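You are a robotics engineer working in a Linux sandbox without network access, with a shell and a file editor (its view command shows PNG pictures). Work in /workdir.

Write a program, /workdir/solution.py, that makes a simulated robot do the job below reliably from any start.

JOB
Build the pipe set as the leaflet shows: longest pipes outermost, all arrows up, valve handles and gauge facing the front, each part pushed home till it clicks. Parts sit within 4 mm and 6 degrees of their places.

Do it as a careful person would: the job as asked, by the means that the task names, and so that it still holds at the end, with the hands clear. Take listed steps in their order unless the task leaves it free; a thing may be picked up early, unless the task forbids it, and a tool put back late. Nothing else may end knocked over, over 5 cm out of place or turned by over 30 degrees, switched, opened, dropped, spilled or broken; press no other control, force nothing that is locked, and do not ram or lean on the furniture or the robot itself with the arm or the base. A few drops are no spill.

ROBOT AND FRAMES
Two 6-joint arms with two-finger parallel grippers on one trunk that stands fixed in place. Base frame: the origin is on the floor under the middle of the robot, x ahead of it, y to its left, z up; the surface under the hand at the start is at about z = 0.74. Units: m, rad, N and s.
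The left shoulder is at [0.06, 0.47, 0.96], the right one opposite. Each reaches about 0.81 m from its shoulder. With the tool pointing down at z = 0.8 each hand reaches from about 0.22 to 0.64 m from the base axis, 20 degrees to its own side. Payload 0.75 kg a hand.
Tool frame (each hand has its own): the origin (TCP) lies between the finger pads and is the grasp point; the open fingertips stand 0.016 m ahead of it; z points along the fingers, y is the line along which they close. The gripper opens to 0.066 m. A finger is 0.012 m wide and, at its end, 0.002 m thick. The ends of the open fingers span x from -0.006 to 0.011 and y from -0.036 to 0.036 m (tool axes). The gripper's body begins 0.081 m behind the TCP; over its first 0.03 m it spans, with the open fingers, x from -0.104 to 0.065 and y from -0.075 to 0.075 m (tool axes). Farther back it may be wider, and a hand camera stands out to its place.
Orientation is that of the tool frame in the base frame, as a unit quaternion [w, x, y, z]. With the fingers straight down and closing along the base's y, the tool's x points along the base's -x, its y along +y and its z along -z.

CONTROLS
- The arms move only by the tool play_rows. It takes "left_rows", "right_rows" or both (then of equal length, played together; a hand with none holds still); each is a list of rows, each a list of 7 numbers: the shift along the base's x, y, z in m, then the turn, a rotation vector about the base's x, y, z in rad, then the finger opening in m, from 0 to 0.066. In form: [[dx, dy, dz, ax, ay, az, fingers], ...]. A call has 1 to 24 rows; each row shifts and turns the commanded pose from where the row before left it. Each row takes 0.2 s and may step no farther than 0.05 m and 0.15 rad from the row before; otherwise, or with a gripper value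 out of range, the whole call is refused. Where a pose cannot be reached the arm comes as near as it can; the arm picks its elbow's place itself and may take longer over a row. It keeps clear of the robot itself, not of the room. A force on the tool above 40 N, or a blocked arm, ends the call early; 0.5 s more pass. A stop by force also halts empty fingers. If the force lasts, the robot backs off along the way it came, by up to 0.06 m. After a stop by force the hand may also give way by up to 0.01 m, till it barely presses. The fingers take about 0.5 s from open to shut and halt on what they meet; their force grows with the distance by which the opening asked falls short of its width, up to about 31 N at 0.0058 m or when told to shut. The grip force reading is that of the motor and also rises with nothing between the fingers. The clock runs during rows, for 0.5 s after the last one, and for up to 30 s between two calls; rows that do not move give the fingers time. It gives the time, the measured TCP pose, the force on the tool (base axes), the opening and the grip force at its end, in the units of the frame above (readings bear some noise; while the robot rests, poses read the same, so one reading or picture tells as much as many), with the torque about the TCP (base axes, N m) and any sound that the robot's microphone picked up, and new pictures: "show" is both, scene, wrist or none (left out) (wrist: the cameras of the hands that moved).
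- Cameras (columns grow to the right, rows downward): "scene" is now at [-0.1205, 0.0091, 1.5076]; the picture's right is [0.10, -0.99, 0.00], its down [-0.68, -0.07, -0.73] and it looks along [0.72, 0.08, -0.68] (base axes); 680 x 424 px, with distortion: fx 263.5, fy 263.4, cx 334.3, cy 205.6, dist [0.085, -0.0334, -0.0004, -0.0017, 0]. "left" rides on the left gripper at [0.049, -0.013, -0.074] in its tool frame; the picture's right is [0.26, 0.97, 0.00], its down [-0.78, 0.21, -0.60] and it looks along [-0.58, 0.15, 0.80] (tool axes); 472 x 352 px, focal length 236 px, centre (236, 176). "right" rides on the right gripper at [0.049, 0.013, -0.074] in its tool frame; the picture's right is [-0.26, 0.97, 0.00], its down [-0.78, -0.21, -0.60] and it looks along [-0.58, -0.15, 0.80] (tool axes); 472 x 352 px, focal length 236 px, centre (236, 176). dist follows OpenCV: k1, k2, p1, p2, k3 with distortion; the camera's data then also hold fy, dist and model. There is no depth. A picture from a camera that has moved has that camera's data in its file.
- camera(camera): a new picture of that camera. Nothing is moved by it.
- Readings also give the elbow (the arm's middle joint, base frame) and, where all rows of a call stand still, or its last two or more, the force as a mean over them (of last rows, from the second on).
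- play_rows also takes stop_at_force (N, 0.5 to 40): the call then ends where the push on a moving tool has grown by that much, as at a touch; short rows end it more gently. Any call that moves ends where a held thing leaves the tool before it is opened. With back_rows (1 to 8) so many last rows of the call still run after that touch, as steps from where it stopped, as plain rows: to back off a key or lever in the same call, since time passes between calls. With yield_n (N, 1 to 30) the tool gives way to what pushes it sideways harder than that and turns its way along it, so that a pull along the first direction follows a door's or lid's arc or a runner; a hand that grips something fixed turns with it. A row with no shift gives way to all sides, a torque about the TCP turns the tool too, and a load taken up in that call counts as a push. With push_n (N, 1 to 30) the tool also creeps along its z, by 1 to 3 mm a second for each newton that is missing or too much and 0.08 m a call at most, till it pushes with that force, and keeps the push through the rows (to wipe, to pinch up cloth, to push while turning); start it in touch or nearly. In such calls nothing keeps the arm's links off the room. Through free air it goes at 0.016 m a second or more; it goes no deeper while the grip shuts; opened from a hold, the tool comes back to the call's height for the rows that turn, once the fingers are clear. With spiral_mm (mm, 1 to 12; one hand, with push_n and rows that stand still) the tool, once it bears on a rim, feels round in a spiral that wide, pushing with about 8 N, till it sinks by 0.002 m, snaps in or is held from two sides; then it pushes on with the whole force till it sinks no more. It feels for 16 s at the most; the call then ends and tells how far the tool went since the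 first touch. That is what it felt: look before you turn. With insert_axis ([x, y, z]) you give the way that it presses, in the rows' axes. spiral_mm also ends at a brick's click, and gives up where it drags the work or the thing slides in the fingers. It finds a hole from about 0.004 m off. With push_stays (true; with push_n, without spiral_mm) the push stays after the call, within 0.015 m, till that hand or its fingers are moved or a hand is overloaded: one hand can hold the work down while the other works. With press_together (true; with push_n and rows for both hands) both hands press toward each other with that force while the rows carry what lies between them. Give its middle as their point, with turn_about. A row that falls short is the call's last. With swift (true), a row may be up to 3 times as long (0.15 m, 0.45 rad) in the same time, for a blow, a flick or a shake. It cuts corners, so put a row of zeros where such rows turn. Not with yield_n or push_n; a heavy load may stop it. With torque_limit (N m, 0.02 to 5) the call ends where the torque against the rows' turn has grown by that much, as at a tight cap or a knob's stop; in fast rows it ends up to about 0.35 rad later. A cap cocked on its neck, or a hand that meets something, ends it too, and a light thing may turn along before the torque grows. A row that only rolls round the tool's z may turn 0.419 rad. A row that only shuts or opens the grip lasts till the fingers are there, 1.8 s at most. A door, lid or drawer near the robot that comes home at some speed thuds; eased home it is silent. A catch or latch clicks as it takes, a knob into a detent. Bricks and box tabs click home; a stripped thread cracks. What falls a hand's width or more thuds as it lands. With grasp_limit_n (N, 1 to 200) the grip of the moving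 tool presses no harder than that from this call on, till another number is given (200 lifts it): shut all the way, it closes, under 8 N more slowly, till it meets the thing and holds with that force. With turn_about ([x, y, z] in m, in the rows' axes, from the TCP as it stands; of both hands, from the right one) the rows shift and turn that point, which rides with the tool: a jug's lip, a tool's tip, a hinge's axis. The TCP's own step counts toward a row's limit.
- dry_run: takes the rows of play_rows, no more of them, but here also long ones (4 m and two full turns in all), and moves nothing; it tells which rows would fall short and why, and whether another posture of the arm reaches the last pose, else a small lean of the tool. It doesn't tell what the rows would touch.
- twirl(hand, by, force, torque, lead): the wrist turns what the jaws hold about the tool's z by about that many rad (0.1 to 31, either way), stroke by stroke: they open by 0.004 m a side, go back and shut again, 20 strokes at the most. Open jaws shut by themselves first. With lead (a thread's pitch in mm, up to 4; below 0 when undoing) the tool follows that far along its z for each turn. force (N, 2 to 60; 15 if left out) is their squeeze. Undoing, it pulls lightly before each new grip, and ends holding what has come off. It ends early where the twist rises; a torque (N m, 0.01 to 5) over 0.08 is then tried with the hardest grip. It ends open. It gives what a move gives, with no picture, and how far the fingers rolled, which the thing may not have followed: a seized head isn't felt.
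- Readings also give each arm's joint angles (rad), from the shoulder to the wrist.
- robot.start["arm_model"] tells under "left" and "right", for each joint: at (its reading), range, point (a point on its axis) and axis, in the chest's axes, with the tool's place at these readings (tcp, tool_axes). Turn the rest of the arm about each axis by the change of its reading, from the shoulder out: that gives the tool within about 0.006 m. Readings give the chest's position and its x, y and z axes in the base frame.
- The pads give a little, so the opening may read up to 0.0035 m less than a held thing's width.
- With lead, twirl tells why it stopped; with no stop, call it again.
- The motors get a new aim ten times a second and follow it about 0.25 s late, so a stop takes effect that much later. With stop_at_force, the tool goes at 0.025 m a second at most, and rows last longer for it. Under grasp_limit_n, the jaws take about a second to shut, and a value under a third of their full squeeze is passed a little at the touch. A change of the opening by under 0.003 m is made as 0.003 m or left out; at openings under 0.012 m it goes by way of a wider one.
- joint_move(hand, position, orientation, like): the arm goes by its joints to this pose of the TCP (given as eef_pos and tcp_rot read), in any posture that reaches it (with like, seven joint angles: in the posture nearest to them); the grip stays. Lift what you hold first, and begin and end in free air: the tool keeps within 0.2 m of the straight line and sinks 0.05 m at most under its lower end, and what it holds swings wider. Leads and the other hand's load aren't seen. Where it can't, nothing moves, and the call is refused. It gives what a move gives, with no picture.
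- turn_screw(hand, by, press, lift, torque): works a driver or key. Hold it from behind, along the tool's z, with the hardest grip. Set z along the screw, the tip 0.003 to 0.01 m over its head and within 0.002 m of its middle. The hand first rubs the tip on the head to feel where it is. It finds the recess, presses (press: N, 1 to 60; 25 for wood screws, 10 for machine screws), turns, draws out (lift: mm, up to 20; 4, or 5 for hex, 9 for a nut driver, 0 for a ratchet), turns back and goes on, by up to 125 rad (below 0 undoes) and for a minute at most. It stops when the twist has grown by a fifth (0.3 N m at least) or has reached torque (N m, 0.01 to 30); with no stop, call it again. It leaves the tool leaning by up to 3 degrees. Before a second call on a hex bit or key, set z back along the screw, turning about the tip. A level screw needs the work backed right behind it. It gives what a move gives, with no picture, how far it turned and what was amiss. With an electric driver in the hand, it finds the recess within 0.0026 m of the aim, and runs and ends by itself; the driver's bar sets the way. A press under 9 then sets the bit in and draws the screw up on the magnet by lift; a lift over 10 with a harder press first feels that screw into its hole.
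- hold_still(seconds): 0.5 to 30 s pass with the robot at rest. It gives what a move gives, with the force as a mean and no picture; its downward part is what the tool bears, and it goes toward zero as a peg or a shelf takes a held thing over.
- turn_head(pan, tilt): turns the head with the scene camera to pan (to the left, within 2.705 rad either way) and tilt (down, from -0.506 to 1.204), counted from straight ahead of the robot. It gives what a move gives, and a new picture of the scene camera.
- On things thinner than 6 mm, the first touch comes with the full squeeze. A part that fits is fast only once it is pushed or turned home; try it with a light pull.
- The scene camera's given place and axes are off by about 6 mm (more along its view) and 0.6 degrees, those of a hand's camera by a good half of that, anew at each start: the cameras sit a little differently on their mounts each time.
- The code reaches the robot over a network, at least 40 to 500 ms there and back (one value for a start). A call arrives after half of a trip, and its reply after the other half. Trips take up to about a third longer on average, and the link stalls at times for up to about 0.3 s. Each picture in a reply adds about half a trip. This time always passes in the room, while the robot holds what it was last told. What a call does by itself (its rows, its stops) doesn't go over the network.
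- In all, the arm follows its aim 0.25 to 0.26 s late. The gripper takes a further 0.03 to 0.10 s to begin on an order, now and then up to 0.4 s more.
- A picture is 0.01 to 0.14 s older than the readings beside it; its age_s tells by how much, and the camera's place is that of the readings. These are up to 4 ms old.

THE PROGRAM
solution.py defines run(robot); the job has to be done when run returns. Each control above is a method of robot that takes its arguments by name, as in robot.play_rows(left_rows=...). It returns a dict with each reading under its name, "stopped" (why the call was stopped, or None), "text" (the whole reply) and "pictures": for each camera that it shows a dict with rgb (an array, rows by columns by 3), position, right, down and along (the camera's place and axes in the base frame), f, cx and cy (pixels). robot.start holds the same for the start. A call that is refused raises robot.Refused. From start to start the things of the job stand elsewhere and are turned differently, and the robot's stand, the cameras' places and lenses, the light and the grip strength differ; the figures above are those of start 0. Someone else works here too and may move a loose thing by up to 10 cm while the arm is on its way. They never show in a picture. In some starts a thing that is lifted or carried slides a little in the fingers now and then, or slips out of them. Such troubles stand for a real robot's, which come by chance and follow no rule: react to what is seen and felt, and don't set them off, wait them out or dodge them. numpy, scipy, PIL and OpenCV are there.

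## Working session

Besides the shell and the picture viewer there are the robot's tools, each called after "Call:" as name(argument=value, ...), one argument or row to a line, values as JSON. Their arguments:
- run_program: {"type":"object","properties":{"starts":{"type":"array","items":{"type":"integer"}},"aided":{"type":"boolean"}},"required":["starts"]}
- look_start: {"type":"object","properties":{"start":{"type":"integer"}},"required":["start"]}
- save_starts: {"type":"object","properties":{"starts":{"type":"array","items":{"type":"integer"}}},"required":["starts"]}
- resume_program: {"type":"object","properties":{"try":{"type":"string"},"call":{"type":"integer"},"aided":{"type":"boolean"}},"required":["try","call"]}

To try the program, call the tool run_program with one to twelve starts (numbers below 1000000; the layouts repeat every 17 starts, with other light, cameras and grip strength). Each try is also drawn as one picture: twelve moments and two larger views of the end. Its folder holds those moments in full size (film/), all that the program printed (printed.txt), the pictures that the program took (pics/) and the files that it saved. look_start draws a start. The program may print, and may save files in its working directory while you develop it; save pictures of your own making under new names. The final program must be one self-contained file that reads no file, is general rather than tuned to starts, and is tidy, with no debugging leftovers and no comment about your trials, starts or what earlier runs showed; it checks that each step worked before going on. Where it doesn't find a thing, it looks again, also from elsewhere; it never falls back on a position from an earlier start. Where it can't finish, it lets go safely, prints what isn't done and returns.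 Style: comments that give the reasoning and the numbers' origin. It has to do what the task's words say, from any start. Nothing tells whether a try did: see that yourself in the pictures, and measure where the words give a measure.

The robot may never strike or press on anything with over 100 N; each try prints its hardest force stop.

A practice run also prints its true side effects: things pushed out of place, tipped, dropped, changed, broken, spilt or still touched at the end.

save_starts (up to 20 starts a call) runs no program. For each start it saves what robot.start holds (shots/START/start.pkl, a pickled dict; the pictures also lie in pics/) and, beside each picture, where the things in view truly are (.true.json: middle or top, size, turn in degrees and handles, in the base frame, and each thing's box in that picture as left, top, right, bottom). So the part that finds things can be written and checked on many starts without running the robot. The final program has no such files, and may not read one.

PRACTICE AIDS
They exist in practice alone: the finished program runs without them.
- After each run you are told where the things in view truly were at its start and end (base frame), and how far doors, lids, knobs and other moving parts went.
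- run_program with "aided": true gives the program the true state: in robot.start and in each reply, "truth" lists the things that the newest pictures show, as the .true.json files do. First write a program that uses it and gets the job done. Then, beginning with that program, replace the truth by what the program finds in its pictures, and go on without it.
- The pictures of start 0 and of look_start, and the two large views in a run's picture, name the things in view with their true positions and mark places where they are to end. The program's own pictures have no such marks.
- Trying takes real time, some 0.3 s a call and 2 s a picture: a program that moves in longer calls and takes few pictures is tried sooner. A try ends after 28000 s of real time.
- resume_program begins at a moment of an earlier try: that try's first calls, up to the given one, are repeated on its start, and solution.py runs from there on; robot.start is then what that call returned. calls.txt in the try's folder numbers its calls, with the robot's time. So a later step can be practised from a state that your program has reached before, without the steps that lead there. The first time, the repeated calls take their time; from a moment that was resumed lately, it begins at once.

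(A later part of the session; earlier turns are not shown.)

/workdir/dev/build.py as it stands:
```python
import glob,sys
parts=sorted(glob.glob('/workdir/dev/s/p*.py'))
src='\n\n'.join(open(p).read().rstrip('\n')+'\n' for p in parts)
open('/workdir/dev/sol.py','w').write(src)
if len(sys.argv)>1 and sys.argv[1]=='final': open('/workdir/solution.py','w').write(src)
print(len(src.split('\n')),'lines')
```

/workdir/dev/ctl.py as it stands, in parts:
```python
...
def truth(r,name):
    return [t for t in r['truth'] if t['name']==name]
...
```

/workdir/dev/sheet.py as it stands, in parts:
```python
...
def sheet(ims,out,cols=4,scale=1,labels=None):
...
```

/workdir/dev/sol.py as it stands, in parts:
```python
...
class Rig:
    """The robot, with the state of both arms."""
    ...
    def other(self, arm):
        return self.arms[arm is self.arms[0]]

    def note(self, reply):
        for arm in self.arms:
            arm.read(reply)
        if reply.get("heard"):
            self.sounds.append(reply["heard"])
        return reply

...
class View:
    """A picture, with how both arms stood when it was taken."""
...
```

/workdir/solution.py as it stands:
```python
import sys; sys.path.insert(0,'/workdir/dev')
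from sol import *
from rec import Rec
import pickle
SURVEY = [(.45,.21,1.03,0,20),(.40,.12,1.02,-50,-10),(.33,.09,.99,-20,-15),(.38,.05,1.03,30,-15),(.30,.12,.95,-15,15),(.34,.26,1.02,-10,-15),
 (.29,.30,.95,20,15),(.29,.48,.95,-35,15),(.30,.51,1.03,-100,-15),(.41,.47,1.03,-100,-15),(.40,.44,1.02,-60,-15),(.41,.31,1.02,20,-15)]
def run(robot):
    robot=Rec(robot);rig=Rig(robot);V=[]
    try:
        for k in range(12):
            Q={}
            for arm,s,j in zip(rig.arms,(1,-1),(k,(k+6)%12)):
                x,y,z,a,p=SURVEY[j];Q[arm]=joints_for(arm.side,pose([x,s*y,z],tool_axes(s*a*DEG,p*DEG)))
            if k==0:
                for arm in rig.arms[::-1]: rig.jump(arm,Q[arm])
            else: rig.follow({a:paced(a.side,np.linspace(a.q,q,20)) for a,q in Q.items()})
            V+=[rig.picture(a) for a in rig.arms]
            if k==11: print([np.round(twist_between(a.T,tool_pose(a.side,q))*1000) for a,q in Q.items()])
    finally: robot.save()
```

```bash
cd /workdir; cat dev/calib.py dev/vis.py dev/sheet.py; python3 dev/build.py; cat shots/0/pics/000_scene.true.json 2>/dev/null | head -50; ls shots/0 shots/0/pics
```

```text
import sys; sys.path.insert(0,'/workdir/dev')
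from lib import *
from sfm import views
import cv2
np.set_printoptions(precision=2,suppress=True,linewidth=200)
def features(V):
    sift=cv2.SIFT_create(contrastThreshold=0.02,enable_precise_upscale=True)
    for h in SH:
        W=[v for v in V if v['h']==h]
        mx=np.percentile([cv2.GaussianBlur(v['im'],(0,0),1).max(2) for v in W],85,axis=0)
        mask=cv2.erode((mx>100).astype(np.uint8),np.ones((7,7)))
        for v in W:
            k,d=sift.detectAndCompute(cv2.cvtColor(v['im'],cv2.COLOR_RGB2GRAY),mask)
            u=(np.array([x.pt for x in k])+.5-v['c'])/v['f'];v['u']=np.c_[u,np.ones(len(u))]; v['d']=np.sqrt(d/d.sum(1,keepdims=True))
def match(V):
    M=[]
    for a,A in enumerate(V):
        for b,B in enumerate(V[:a]):
            S=A['d']@B['d'].T; j=S.argmax(1); s=np.partition(S,-2,1)[:,-2:]; d=np.sqrt(2-2*s.clip(0,1))
            ok=(d[:,1]<.8*d[:,0])&(S.argmax(0)[j]==np.arange(len(j)))
            ia=np.where(ok)[0];ib=j[ok]
            if len(ia)<12: continue
            E,m=cv2.findEssentialMat(A['u'][ia,:2],B['u'][ib,:2],np.eye(3),cv2.RANSAC,.99,1/236,300)
            if m is None or m.sum()<max(12,.3*len(ia)): continue
            M+=[np.r_[a,b,A['u'][x],B['u'][y]] for x,y in zip(ia[m[:,0]>0],ib[m[:,0]>0])]
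    return np.array(M)
SIG=np.r_[np.radians([2,1,1,5,2,2]),[.004,.002,.004],[.005]*3]
def prep(V):
    for v in V:
        h=v['h'];v['q']=joints(v['r'],h)
        Rt=fk(h,v['q'])[1];pt=np.array(v['r'][h+'_eef_pos'])
        J=jac(h,v['q']);W=np.r_[[1/1e-4]*3,[1/1e-3]*3]
        e=np.r_[pt-fk(h,v['q'])[0],lg(q2R(v['r'][h+'_tcp_rot'])@Rt.T)]
        v['q']=v['q']+np.linalg.lstsq(np.r_[J*W[:,None],np.eye(6)/5e-4],np.r_[e*W,np.zeros(6)],rcond=None)[0]
        pt,Rt=fk(h,v['q'])
        v['pc']=Rt.T@(v['p0']-pt);v['Rc']=Rt.T@v['R0']
def campose(v,x):
    y=x.reshape(2,-1)[int(v['h']=='right')]
    p,R=fk(v['h'],v['q']+y[:6])
    return p+R@(v['pc']+y[6:9]),R@rv(y[9:12])@v['Rc']
def calibrate(V,M):
    sig=np.tile(SIG,2);a=M[:,0].astype(int);b=M[:,1].astype(int)
    def res(z):
        P=[campose(v,z*sig) for v in V];p=np.array([x[0] for x in P]);R=np.array([x[1] for x in P])
        da=np.einsum('nij,nj->ni',R[a],M[:,2:5]);db=np.einsum('nij,nj->ni',R[b],M[:,5:8]);t=p[b]-p[a]
        ga=np.einsum('nij,ni->nj',R[a],np.cross(db,t))[:,:2];gb=np.einsum('nij,ni->nj',R[b],np.cross(t,da))[:,:2]
        return 236*(t*np.cross(da,db)).sum(1)/np.sqrt((ga**2).sum(1)+(gb**2).sum(1))
    z=np.zeros(len(sig))
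    _,inv,cnt=np.unique(a*1000+b,return_inverse=True,return_counts=True)
    wn=1/np.sqrt(.3**2+.3**2*cnt[inv]/6)
    for sc in (20,10,5,3,2,1,.7,.7,.7,.7):
        f=res(z);J=np.array([(res(z+1e-4*e)-f)/1e-4 for e in np.eye(len(z))]).T
        w=wn/np.sqrt(1+(f/sc)**2)/max(1,sc/2)
        H=(J*w[:,None]**2).T@J+np.eye(len(z))
        z-=np.linalg.solve(H,J.T@(f*w*w)+z)
    return z*sig,np.sqrt(np.diag(np.linalg.inv(H)))*sig,f
def show(x):
    for y in x.reshape(2,-1): print('   dq',np.degrees(y[:6]),'mount',y[6:9]*1000,np.degrees(y[9:12]))
if __name__=='__main__':
  for run in sys.argv[1:]:
    V=views(run)[2:];prep(V);features(V);M=match(V)
    x,s,f=calibrate(V,M);print(run,len(M),np.median(abs(f)));show(x);show(s)
    np.save(f'/workdir/dev/cal_{run.split("start")[1]}.npy',x)
    for k in range(3):
        keep=np.arange(len(V))%4==k
        Mk=M[keep[M[:,0].astype(int)]&keep[M[:,1].astype(int)]]
        y,s,f=calibrate(V,Mk)
        d=np.array([np.r_[(campose(v,y)[0]-campose(v,x)[0])*1000,np.degrees(lg(campose(v,y)[1]@campose(v,x)[1].T))] for v in V])
        print(' subset',len(Mk),'L',d[:30].mean(0),d[:30].std(0),'R',d[30:].mean(0),d[30:].std(0))
import numpy as np, cv2
from scipy.spatial.transform import Rotation
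MM=1e-3
X,Y,Z=np.eye(3)
def unit(v): return v/np.linalg.norm(v,axis=-1,keepdims=True)
def rot(v): return cv2.Rodrigues(np.asarray(v,float))[0]
def rotvec(R): return Rotation.from_matrix(R).as_rotvec()
def pose(p=(0,0,0),R=np.eye(3)):
    T=np.eye(4);T[:3,:3]=R;T[:3,3]=p;return T
def inv(T): return pose(-T[:3,:3].T@T[:3,3],T[:3,:3].T)
def apply(T,P): return np.asarray(P)@T[:3,:3].T+T[:3,3]
def along(a):
    a=unit(np.array(a,float));x=unit(np.cross(Y if abs(a[1])<.9 else Z,a))
    return np.column_stack([x,np.cross(a,x),a])
TABLE,WOOD,WHITE,COPPER,RED,BLUE,YELLOW,GREY,BORE,ROBOT,OTHER=range(11)

class Lathe:
    def __init__(s,at,axis,rows):
        s.T=pose(np.array(at)*MM,along(axis)); rows=np.array(rows,float)
        s.z0,s.z1,s.r0,s.r1=rows[:,:4].T*MM; s.mat=rows[:,4].astype(int)
        s.k=(s.r1-s.r0)/(s.z1-s.z0)
        lo,hi=s.z0.min(),s.z1.max()
        s.centre=apply(s.T,Z*(lo+hi)/2); s.radius=np.hypot((hi-lo)/2,max(s.r0.max(),s.r1.max()))
    def cast(s,o,D):
        o=(o-s.T[:3,3])@s.T[:3,:3];D=D@s.T[:3,:3]
        dz=D[:,2:]+1e-12;r=s.r0+s.k*(o[2]-s.z0)
        rr=(D[:,:2]**2).sum(1)[:,None];od=(D[:,:2]@o[:2])[:,None];oo=o[:2]@o[:2]
        a=rr-(s.k*dz)**2;b=od-r*s.k*dz;disc=b*b-a*(oo-r*r)
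        t=(-b-np.sqrt(np.maximum(disc,0)))/(a+1e-15);z=o[2]+t*dz
        t=np.where((disc>0)&(z>=s.z0)&(z<=s.z1)&(t>0),t,np.inf)
        tc=(np.where(dz>0,s.z0,s.z1)-o[2])/dz
        cap=(oo+2*tc*od+tc*tc*rr<np.where(dz>0,s.r0,s.r1)**2)&(tc>0)
        t=np.where(cap,tc,t);j=t.argmin(1)
        return t[np.arange(len(t)),j],s.mat[j]
    def edges(s,eye,step):
        o=(eye-s.T[:3,3])@s.T[:3,:3];P=[];Tn=[]
        for z,r in {(round(z,5),round(r,5)) for z,r in zip(np.r_[s.z0,s.z1],np.r_[s.r0,s.r1])}:
            n=int(2*np.pi*r/step)+1;a=(np.arange(n)+z*313%1)*2*np.pi/n;c,sn=np.cos(a),np.sin(a)
            P.append(np.column_stack([r*c,r*sn,0*a+z]));Tn.append(np.column_stack([-sn,c,0*a]))
        d=np.hypot(o[0],o[1])+1e-9;az=np.arctan2(o[1],o[0])
        for z0,z1,r0,k in zip(s.z0,s.z1,s.r0,s.k):
            c=(r0+k*(o[2]-z0))/d;n=int((z1-z0)/step+.5)
            if abs(c)<1 and n:
                h=(np.arange(n)[:,None]+.5)/n*(z1-z0)
                for a in (az+np.arccos(c),az-np.arccos(c)):
                    e=np.array([np.cos(a),np.sin(a),0]);P.append(e*r0+Z*z0+h*(e*k+Z));Tn.append(np.tile(unit(e*k+Z),(n,1)))
        return apply(s.T,np.concatenate(P)),np.concatenate(Tn)@s.T[:3,:3].T
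class Prism:
    def __init__(s,outline,lo,hi,mat,R=np.eye(3)):
        outline=np.array(outline,float);n=len(outline)
        V=np.r_[np.c_[outline,np.full(n,lo)],np.c_[outline,np.full(n,hi)]]*MM@R.T
        k=np.arange(n);nxt=(k+1)%n
        s.lines=V[np.r_[np.c_[k,nxt],np.c_[k,nxt]+n,np.c_[k,k+n]]]
        s.centre=V.mean(0);s.radius=np.linalg.norm(V-s.centre,axis=1).max()
        N=unit(np.cross(V[nxt]-V[k],R[:,2]));N*=np.sign(((V[k]-s.centre)*N).sum(1))[:,None]
        s.N=np.r_[N,[R[:,2],-R[:,2]]];s.d=(V@s.N.T).max(0);s.mat=mat;s.V=V
    def cast(s,o,D):
        den=D@s.N.T+1e-12;t=(s.d-s.N@o)/den
        t0=np.where(den<0,t,-np.inf).max(1);t1=np.where(den>0,t,np.inf).min(1)
        return np.where((t0<t1)&(t0>0),t0,np.inf),np.full(len(D),s.mat)
    def edges(s,eye,step):
        P=[];Tn=[]
        for a,b in s.lines:
            L=np.linalg.norm(b-a);n=int(L/step+.5)
            if n: P.append(a+(np.arange(n)[:,None]+.5)/n*(b-a));Tn.append(np.tile((b-a)/L,(n,1)))
        return (np.concatenate(P),np.concatenate(Tn)) if P else (np.zeros((0,3)),)*2
def box(x,y,z,mat): return Prism([(x[0],y[0]),(x[1],y[0]),(x[1],y[1]),(x[0],y[1])],*z,mat)

def cast(eye,D,things):
    """things: list of (shape, T)"""
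    depth=np.full(len(D),np.inf);mat=np.full(len(D),OTHER);who=np.full(len(D),-1)
    for k,(shape,T) in enumerate(things):
        o=(eye-T[:3,3])@T[:3,:3];d=D@T[:3,:3]
        C=np.array([s.centre for s in shape])-o;rad=np.array([s.radius for s in shape])
        near=(C@d.T)**2>((C*C).sum(1)-rad**2)[:,None]
        for s,m in zip(shape,near):
            i=np.flatnonzero(m)
            if len(i):
                t,c=s.cast(o,d[i]);b=t<depth[i];i=i[b];depth[i]=t[b];mat[i]=c[b];who[i]=k
    return depth,mat,who
class View:
    def __init__(s,rgb,T,f=236.,c=(235.5,175.5)):
        s.rgb=rgb;s.T=T;s.f=f;s.c=np.array(c)
    @property
    def eye(s): return s.T[:3,3]
    def project(s,P):
        q=(np.asarray(P)-s.eye)@s.T[:3,:3]
        return q[...,:2]/np.maximum(q[...,2:],1e-3)*s.f+s.c,q[...,2]
    def rays(s,u):
        u=(np.asarray(u)-s.c)/s.f
        return unit(np.concatenate([u,np.ones_like(u[...,:1])],-1)@s.T[:3,:3].T)
    def inside(s,u,m=0):
        return (u[...,0]>m)&(u[...,1]>m)&(u[...,0]<s.rgb.shape[1]-1-m)&(u[...,1]<s.rgb.shape[0]-1-m)
def outline(view,shape,T,others=(),gap=3):
    dist=np.linalg.norm(apply(T,np.mean([s.centre for s in shape],0))-view.eye)
    E=[s.edges((view.eye-T[:3,3])@T[:3,:3],gap*dist/view.f) for s in shape]
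    P=apply(T,np.concatenate([e[0] for e in E]));t=np.concatenate([e[1] for e in E])@T[:3,:3].T
    u,z=view.project(P);ok=view.inside(u,3)&(z>.03);P,t,u=P[ok],t[ok],u[ok]
    n=unit(view.project(P+1e-4*t)[0]-u+1e-12)@[[0,1],[-1,0]]
    d,m,w=(a.reshape(4,-1) for a in cast(view.eye,view.rays(np.concatenate([u+k*n for k in(-.2,.2,-1.2,1.2)])),[(shape,T),*others]))
    r=np.linalg.norm(P-view.eye,axis=1);d=np.minimum(d,9)
    flip=d[1]<d[0];n[flip]*=-1
    d,m,w=(np.where(flip,a[[1,0,3,2]],a) for a in (d,m,w))
    ok=(abs(d[0]-r)<.002+r*.012)&((w[0]==0)|((w[1]==0)&(d[1]-d[0]<.002)))&((m[0]!=m[1])|(d[1]-d[0]>.006))&(m[0]==m[2])&(m[1]==m[3])
    return P[ok],u[ok],n[ok],m[0][ok],m[1][ok]
import pickle,sys,cv2,numpy as np
def sheet(ims,out,cols=4,scale=1,labels=None):
    ims=[cv2.resize(np.ascontiguousarray(i),None,fx=scale,fy=scale,interpolation=cv2.INTER_CUBIC) if scale!=1 else np.ascontiguousarray(i).copy() for i in ims]
    h=max(i.shape[0] for i in ims);w=max(i.shape[1] for i in ims)
    rows=(len(ims)+cols-1)//cols
    W=np.zeros((rows*h,cols*w,3),np.uint8)
    for j,i in enumerate(ims):
        if labels: cv2.putText(i,str(labels[j]),(3,14),0,0.5,(255,255,0),1)
        W[j//cols*h:j//cols*h+i.shape[0],j%cols*w:j%cols*w+i.shape[1]]=i
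    cv2.imwrite(out,W[...,::-1])
if __name__=='__main__':
    L=pickle.load(open(sys.argv[1]+'/log.pkl','rb'))
    idx=[int(x) for x in sys.argv[2].split(',')]
    cols=int(sys.argv[3]) if len(sys.argv)>3 else 4
    sc=float(sys.argv[4]) if len(sys.argv)>4 else 1
    ims=[];lab=[]
    for i in idx:
        for c,p in L[i][2].get('pictures',{}).items():
            ims.append(p['rgb'] if c=='scene' else p['rgb'][::-1,::-1]);lab.append(f'{i} {c}')
    sheet(ims,'/workdir/v/a.png',cols,sc,lab)
636 lines
{"time_s": 0.0, "things": [{"name": "riser board", "centre": [0.509, 0.032, 0.777], "size": [0.41, 0.1, 0.075], "yaw": -94.0, "tilt": 0, "foot_top_z": [0.74, 0.815], "box": [290, 218, 406, 259]}, {"name": "red taped copper pipe", "centre": [0.473, 0.438, 0.792], "size": [0.015, 0.015, 0.094], "yaw": -109.0, "tilt": 0, "foot_top_z": [0.745, 0.839], "box": [228, 219, 239, 236]}, {"name": "blue taped copper pipe", "centre": [0.441, 0.343, 0.786], "size": [0.015, 0.015, 0.082], "yaw": -109.0, "tilt": 0, "foot_top_z": [0.745, 0.827], "box": [253, 230, 262, 245]}, {"name": "long copper pipe", "centre": [0.55, 0.465, 0.804], "size": [0.015, 0.015, 0.118], "yaw": -109.0, "tilt": 0, "foot_top_z": [0.745, 0.863], "box": [228, 198, 239, 220]}, {"name": "long plastic pipe", "centre": [0.534, 0.417, 0.804], "size": [0.015, 0.015, 0.118], "yaw": -109.0, "tilt": 0, "foot_top_z": [0.745, 0.863], "box": [239, 202, 250, 224]}, {"name": "red collet cover", "centre": [0.368, 0.263, 0.747], "size": [0.029, 0.029, 0.013], "yaw": 143.0, "tilt": 0, "foot_top_z": [0.74, 0.753], "box": [272, 261, 281, 271]}, {"name": "red collet cover", "centre": [0.368, -0.039, 0.747], "size": [0.029, 0.029, 0.013], "yaw": -54.0, "tilt": 0, "foot_top_z": [0.74, 0.753], "box": [362, 270, 371, 279]}, {"name": "blue collet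 cover", "centre": [0.348, 0.456, 0.747], "size": [0.029, 0.029, 0.013], "yaw": 124.0, "tilt": 0, "foot_top_z": [0.74, 0.753], "box": [212, 262, 223, 271]}, {"name": "blue collet cover", "centre": [0.316, -0.276, 0.747], "size": [0.029, 0.029, 0.013], "yaw": 38.0, "tilt": 0, "foot_top_z": [0.74, 0.753], "box": [439, 291, 450, 302]}, {"name": "red service valve", "centre": [0.51, -0.298, 0.79], "size": [0.03, 0.039, 0.076], "yaw": -82.0, "tilt": 0, "foot_top_z": [0.752, 0.828], "box": [436, 228, 450, 247]}, {"name": "blue service valve", "centre": [0.53, -0.432, 0.79], "size": [0.03, 0.039, 0.076], "yaw": -82.0, "tilt": 0, "foot_top_z": [0.752, 0.828], "box": [475, 227, 491, 246]}, {"name": "check valve", "centre": [0.523, -0.385, 0.767], "size": [0.03, 0.03, 0.082], "yaw": 76.0, "tilt": 90, "foot_top_z": [0.752, 0.782], "box": [461, 232, 473, 253]}, {"name": "push-on gauge", "centre": [0.619, -0.429, 0.803], "size": [0.049, 0.03, 0.102], "yaw": -82.0, "tilt": 0, "foot_top_z": [0.752, 0.854], "box": [468, 209, 488, 228]}, {"name": "red taped plastic pipe", "centre": [0.518, 0.37, 0.786], "size": [0.015, 0.015, 0.082], "yaw": -109.0, "tilt": 0, "foot_top_z": [0.745, 0.827], "box": [253, 213, 261, 227]}, {"name": "blue taped plastic pipe", "centre": [0.489, 0.485, 0.792], "size": [0.015, 0.015, 0.094], "yaw": -109.0, "tilt": 0, "foot_top_z": [0.745, 0.839], "box": [217, 215, 228, 231]}, {"name": "grey blanking plug", "centre": [0.379, 0.029, 0.749], "size": [0.02, 0.02, 0.048], "yaw": 173.0, "tilt": 85, "foot_top_z": [0.735, 0.763], "box": [338, 262, 353, 274]}]}shots/0:
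pics
start.pkl

shots/0/pics:
000_left.json
000_left.png
000_left.true.json
000_right.json
000_right.png
000_right.true.json
000_scene.json
000_scene.png
000_scene.true.json
```

View /workdir/v/leaflet.png

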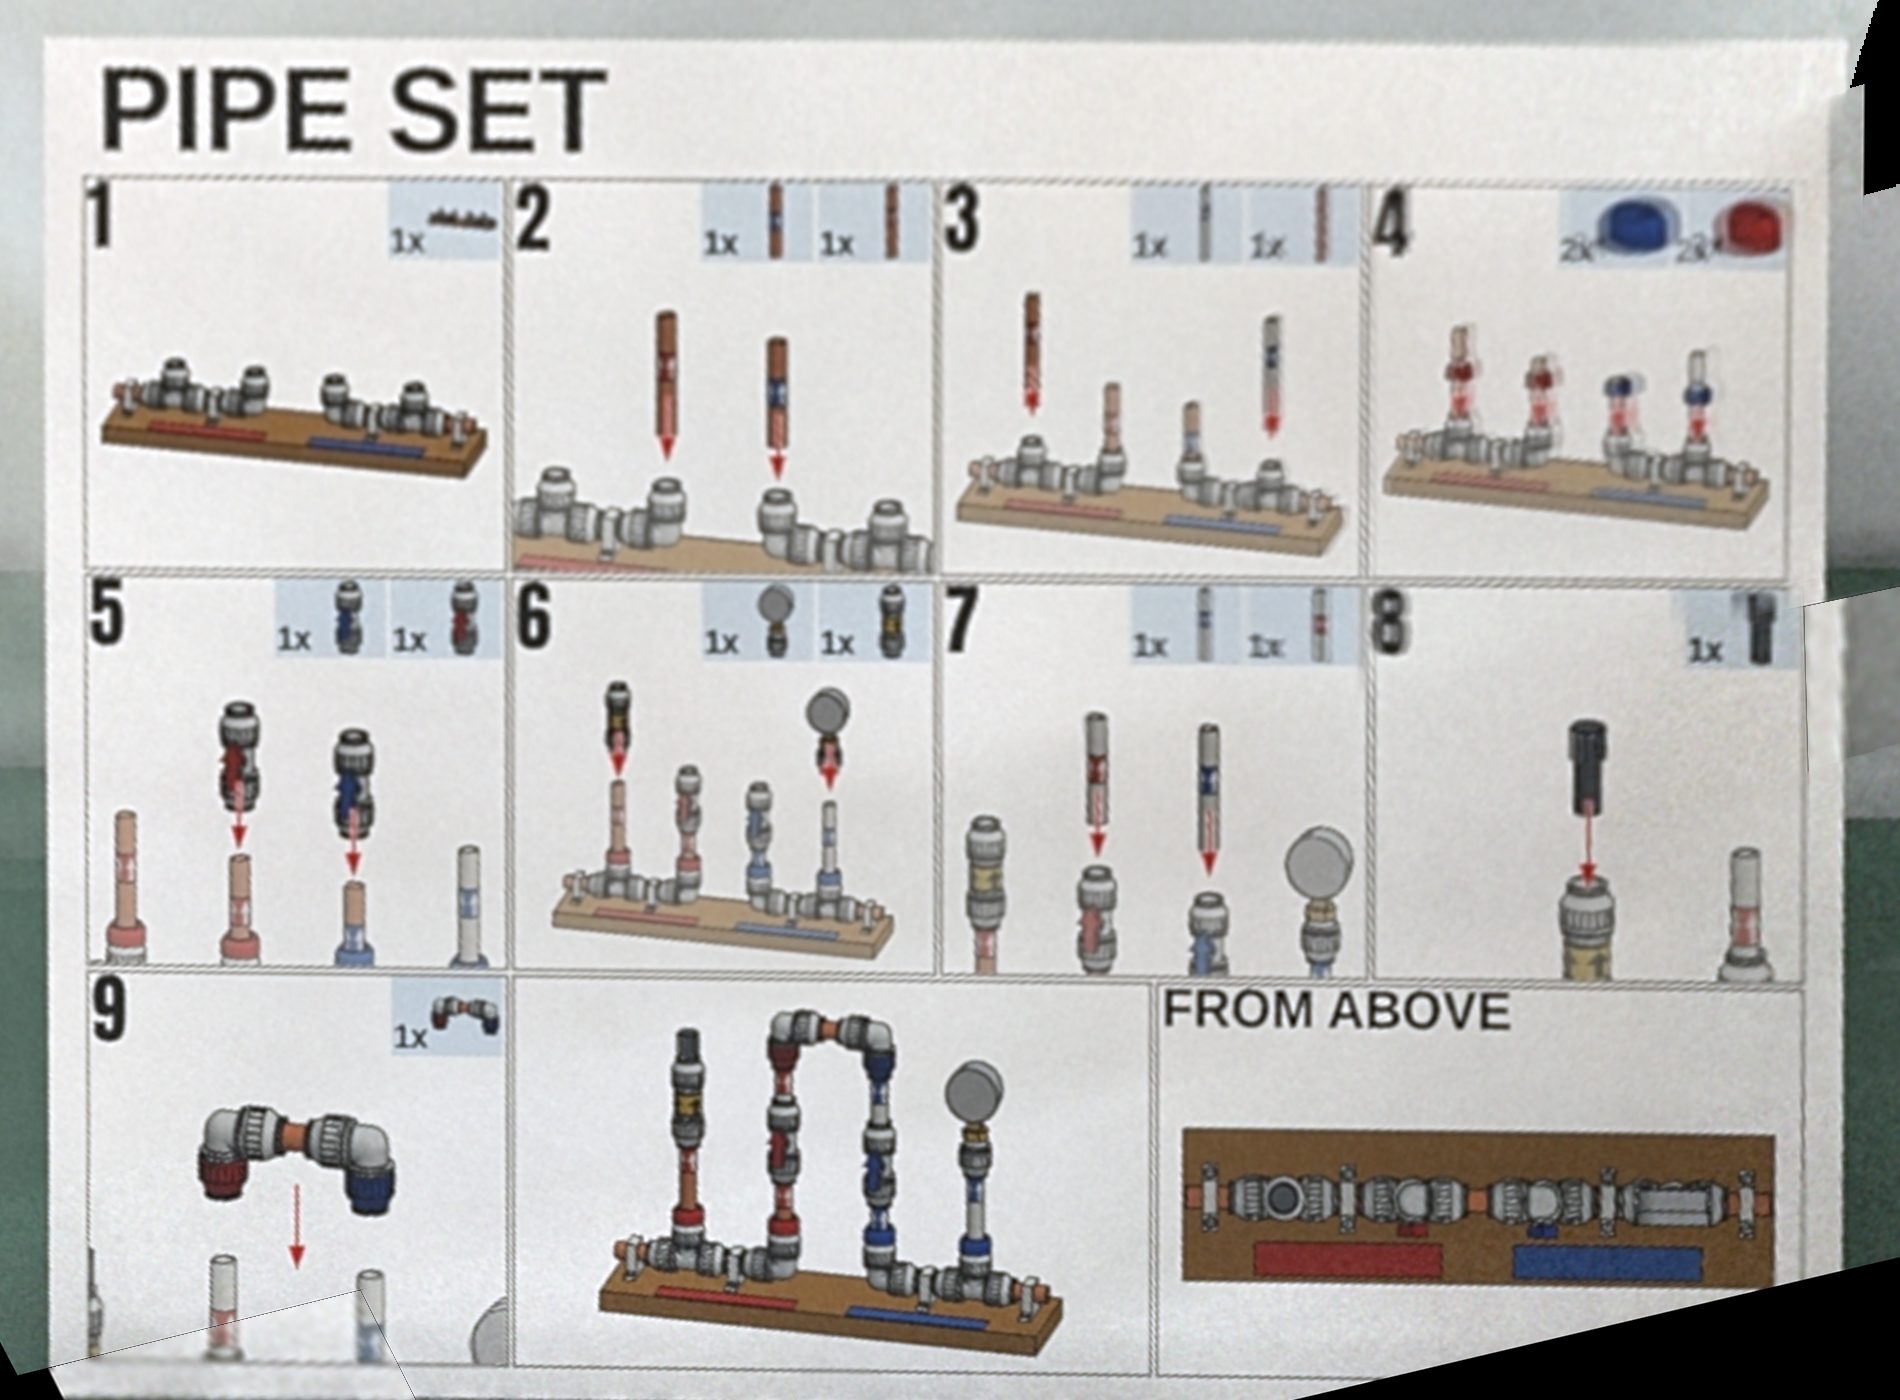

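View /workdir/start0/pics/000_scene.png

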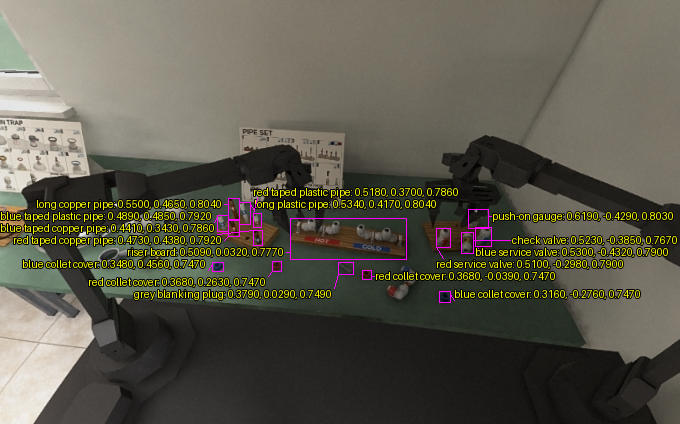

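Call:
run_program(
  starts=[0,1],
  aided=true,
)

```text
start 0: the program ran to its end; ended at 62 s after 37 calls; force stops 0; side effects: none; picture: runs/013_start0/film.png
truly, at the start (base frame, m): riser board middle [0.509, 0.032, 0.777], turned -94.0 degrees; red taped copper pipe middle [0.473, 0.438, 0.792], turned -109.0 degrees; blue taped copper pipe middle [0.441, 0.343, 0.786], turned -109.0 degrees; long copper pipe middle [0.55, 0.465, 0.804], turned -109.0 degrees; long plastic pipe middle [0.534, 0.417, 0.804], turned -109.0 degrees; red collet cover middle [0.368, 0.263, 0.747], turned 143.0 degrees; red collet cover middle [0.368, -0.039, 0.747], turned -54.0 degrees; blue collet cover middle [0.348, 0.456, 0.747], turned 124.0 degrees; blue collet cover middle [0.316, -0.276, 0.747], turned 38.0 degrees; red service valve middle [0.51, -0.298, 0.79], turned -82.0 degrees; blue service valve middle [0.53, -0.432, 0.79], turned -82.0 degrees; check valve middle [0.523, -0.385, 0.767], turned 76.0 degrees; push-on gauge middle [0.619, -0.429, 0.803], turned -82.0 degrees; red taped plastic pipe middle [0.518, 0.37, 0.786], turned -109.0 degrees; blue taped plastic pipe middle [0.489, 0.485, 0.792], turned -109.0 degrees; grey blanking plug middle [0.379, 0.029, 0.749], turned 173.0 degrees
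truly, at the end (base frame, m): riser board middle [0.509, 0.032, 0.777], turned -94.0 degrees; red taped copper pipe middle [0.473, 0.438, 0.792], turned -109.0 degrees; blue taped copper pipe middle [0.441, 0.343, 0.786], turned -109.0 degrees; long copper pipe middle [0.55, 0.465, 0.804], turned -109.0 degrees; long plastic pipe middle [0.534, 0.417, 0.804], turned -109.0 degrees; red collet cover middle [0.368, 0.263, 0.747], turned 143.0 degrees; red collet cover middle [0.368, -0.039, 0.747], turned -54.0 degrees; blue collet cover middle [0.348, 0.456, 0.747], turned 124.0 degrees; blue collet cover middle [0.316, -0.276, 0.747], turned 38.0 degrees; red service valve middle [0.51, -0.298, 0.79], turned -82.0 degrees; blue service valve middle [0.53, -0.432, 0.79], turned -82.0 degrees; check valve middle [0.523, -0.385, 0.767], turned 76.0 degrees; push-on gauge middle [0.619, -0.429, 0.803], turned -82.0 degrees; red taped plastic pipe middle [0.518, 0.37, 0.786], turned -109.0 degrees; blue taped plastic pipe middle [0.489, 0.485, 0.792], turned -109.0 degrees; grey blanking plug middle [0.379, 0.029, 0.749], turned 173.0 degrees
[array([ 0., -0.,  1., -2., -3.,  0.]), array([1., 1., 1., 1., 3., 2.])]

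start 1: the program ran to its end; ended at 51 s after 37 calls; force stops 0; side effects: none; picture: runs/013_start1/film.png
truly, at the start (base frame, m): riser board middle [0.397, 0.035, 0.777], turned -91.0 degrees; red taped copper pipe middle [0.23, 0.384, 0.792], turned -88.0 degrees; blue taped copper pipe middle [0.233, 0.284, 0.786], turned -88.0 degrees; long copper pipe middle [0.293, 0.436, 0.804], turned -88.0 degrees; long plastic pipe middle [0.294, 0.386, 0.804], turned -88.0 degrees; red collet cover middle [0.293, 0.15, 0.747], turned -35.0 degrees; red collet cover middle [0.523, -0.175, 0.747], turned 43.0 degrees; blue collet cover middle [0.385, 0.367, 0.747], turned 31.0 degrees; blue collet cover middle [0.278, 0.001, 0.747], turned 64.0 degrees; red service valve middle [0.274, -0.243, 0.759], turned 66.0 degrees; blue service valve middle [0.216, -0.456, 0.759], turned -145.0 degrees; check valve middle [0.257, -0.352, 0.793], turned -96.0 degrees; push-on gauge middle [0.332, -0.439, 0.803], turned -96.0 degrees; red taped plastic pipe middle [0.296, 0.336, 0.786], turned -88.0 degrees; blue taped plastic pipe middle [0.229, 0.434, 0.792], turned -88.0 degrees; grey blanking plug middle [0.366, 0.292, 0.749], turned 76.0 degrees
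truly, at the end (base frame, m): riser board middle [0.397, 0.035, 0.777], turned -91.0 degrees; red taped copper pipe middle [0.23, 0.384, 0.792], turned -88.0 degrees; blue taped copper pipe middle [0.233, 0.284, 0.786], turned -88.0 degrees; long copper pipe middle [0.293, 0.436, 0.804], turned -88.0 degrees; long plastic pipe middle [0.294, 0.386, 0.804], turned -88.0 degrees; red collet cover middle [0.293, 0.15, 0.747], turned -35.0 degrees; red collet cover middle [0.523, -0.175, 0.747], turned 43.0 degrees; blue collet cover middle [0.385, 0.367, 0.747], turned 31.0 degrees; blue collet cover middle [0.278, 0.001, 0.747], turned 64.0 degrees; red service valve middle [0.274, -0.243, 0.759], turned 66.0 degrees; blue service valve middle [0.216, -0.456, 0.759], turned -145.0 degrees; check valve middle [0.257, -0.352, 0.793], turned -96.0 degrees; push-on gauge middle [0.332, -0.439, 0.803], turned -96.0 degrees; red taped plastic pipe middle [0.296, 0.336, 0.786], turned -88.0 degrees; blue taped plastic pipe middle [0.229, 0.434, 0.792], turned -88.0 degrees; grey blanking plug middle [0.366, 0.292, 0.749], turned 76.0 degrees
[array([ 0.,  0.,  1.,  1., -1.,  3.]), array([-1.,  1., -1., -5.,  8., -3.])]
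```

```bash
cd /workdir; cat > dev/ds.py <<'E'
"""Development: load a log into Views."""
import sys; sys.path.insert(0,'/workdir/dev')
import pickle, numpy as np, cv2
import sol
from sol import *
from sheet import sheet
np.set_printoptions(precision=2,suppress=True,linewidth=200)
class Fake:
    class Refused(Exception): pass
    def __init__(s,start): s.start=start
def load(run):
    L=pickle.load(open(f'/workdir/runs/{run}/log.pkl','rb'))
    rig=Rig(Fake(L[0][2]));V=[];truth={}
    for n,k,r in L:
        if 'left_eef_pos' in r: rig.note(r)
        for c,p in (r.get('pictures') or {}).items():
            if c!='scene' and n!='start':
                a=rig.arms[c=='right'];v=View(p,a,rig.other(a));v.truth=r.get('truth');V.append(v)
    return rig,V,L
E
python3 - <<'E'
import sys; sys.path.insert(0,'/workdir/dev')
from ds import *
rig,V,L=load('013_start0')
print(len(V),V[0].truth[:2] if V[0].truth else None)
sheet([v.rgb[::-1,::-1] for v in V],'/workdir/v/a.png',6,0.6,[f'{i} {v.arm.side}' for i,v in enumerate(V)])
E
```

```text
24 [{'name': 'riser board', 'centre': [0.509, 0.032, 0.777], 'size': [0.41, 0.1, 0.075], 'yaw': -94.0, 'tilt': 0, 'foot_top_z': [0.74, 0.815]}, {'name': 'red taped copper pipe', 'centre': [0.473, 0.438, 0.792], 'size': [0.015, 0.015, 0.094], 'yaw': -109.0, 'tilt': 0, 'foot_top_z': [0.745, 0.839]}]
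```

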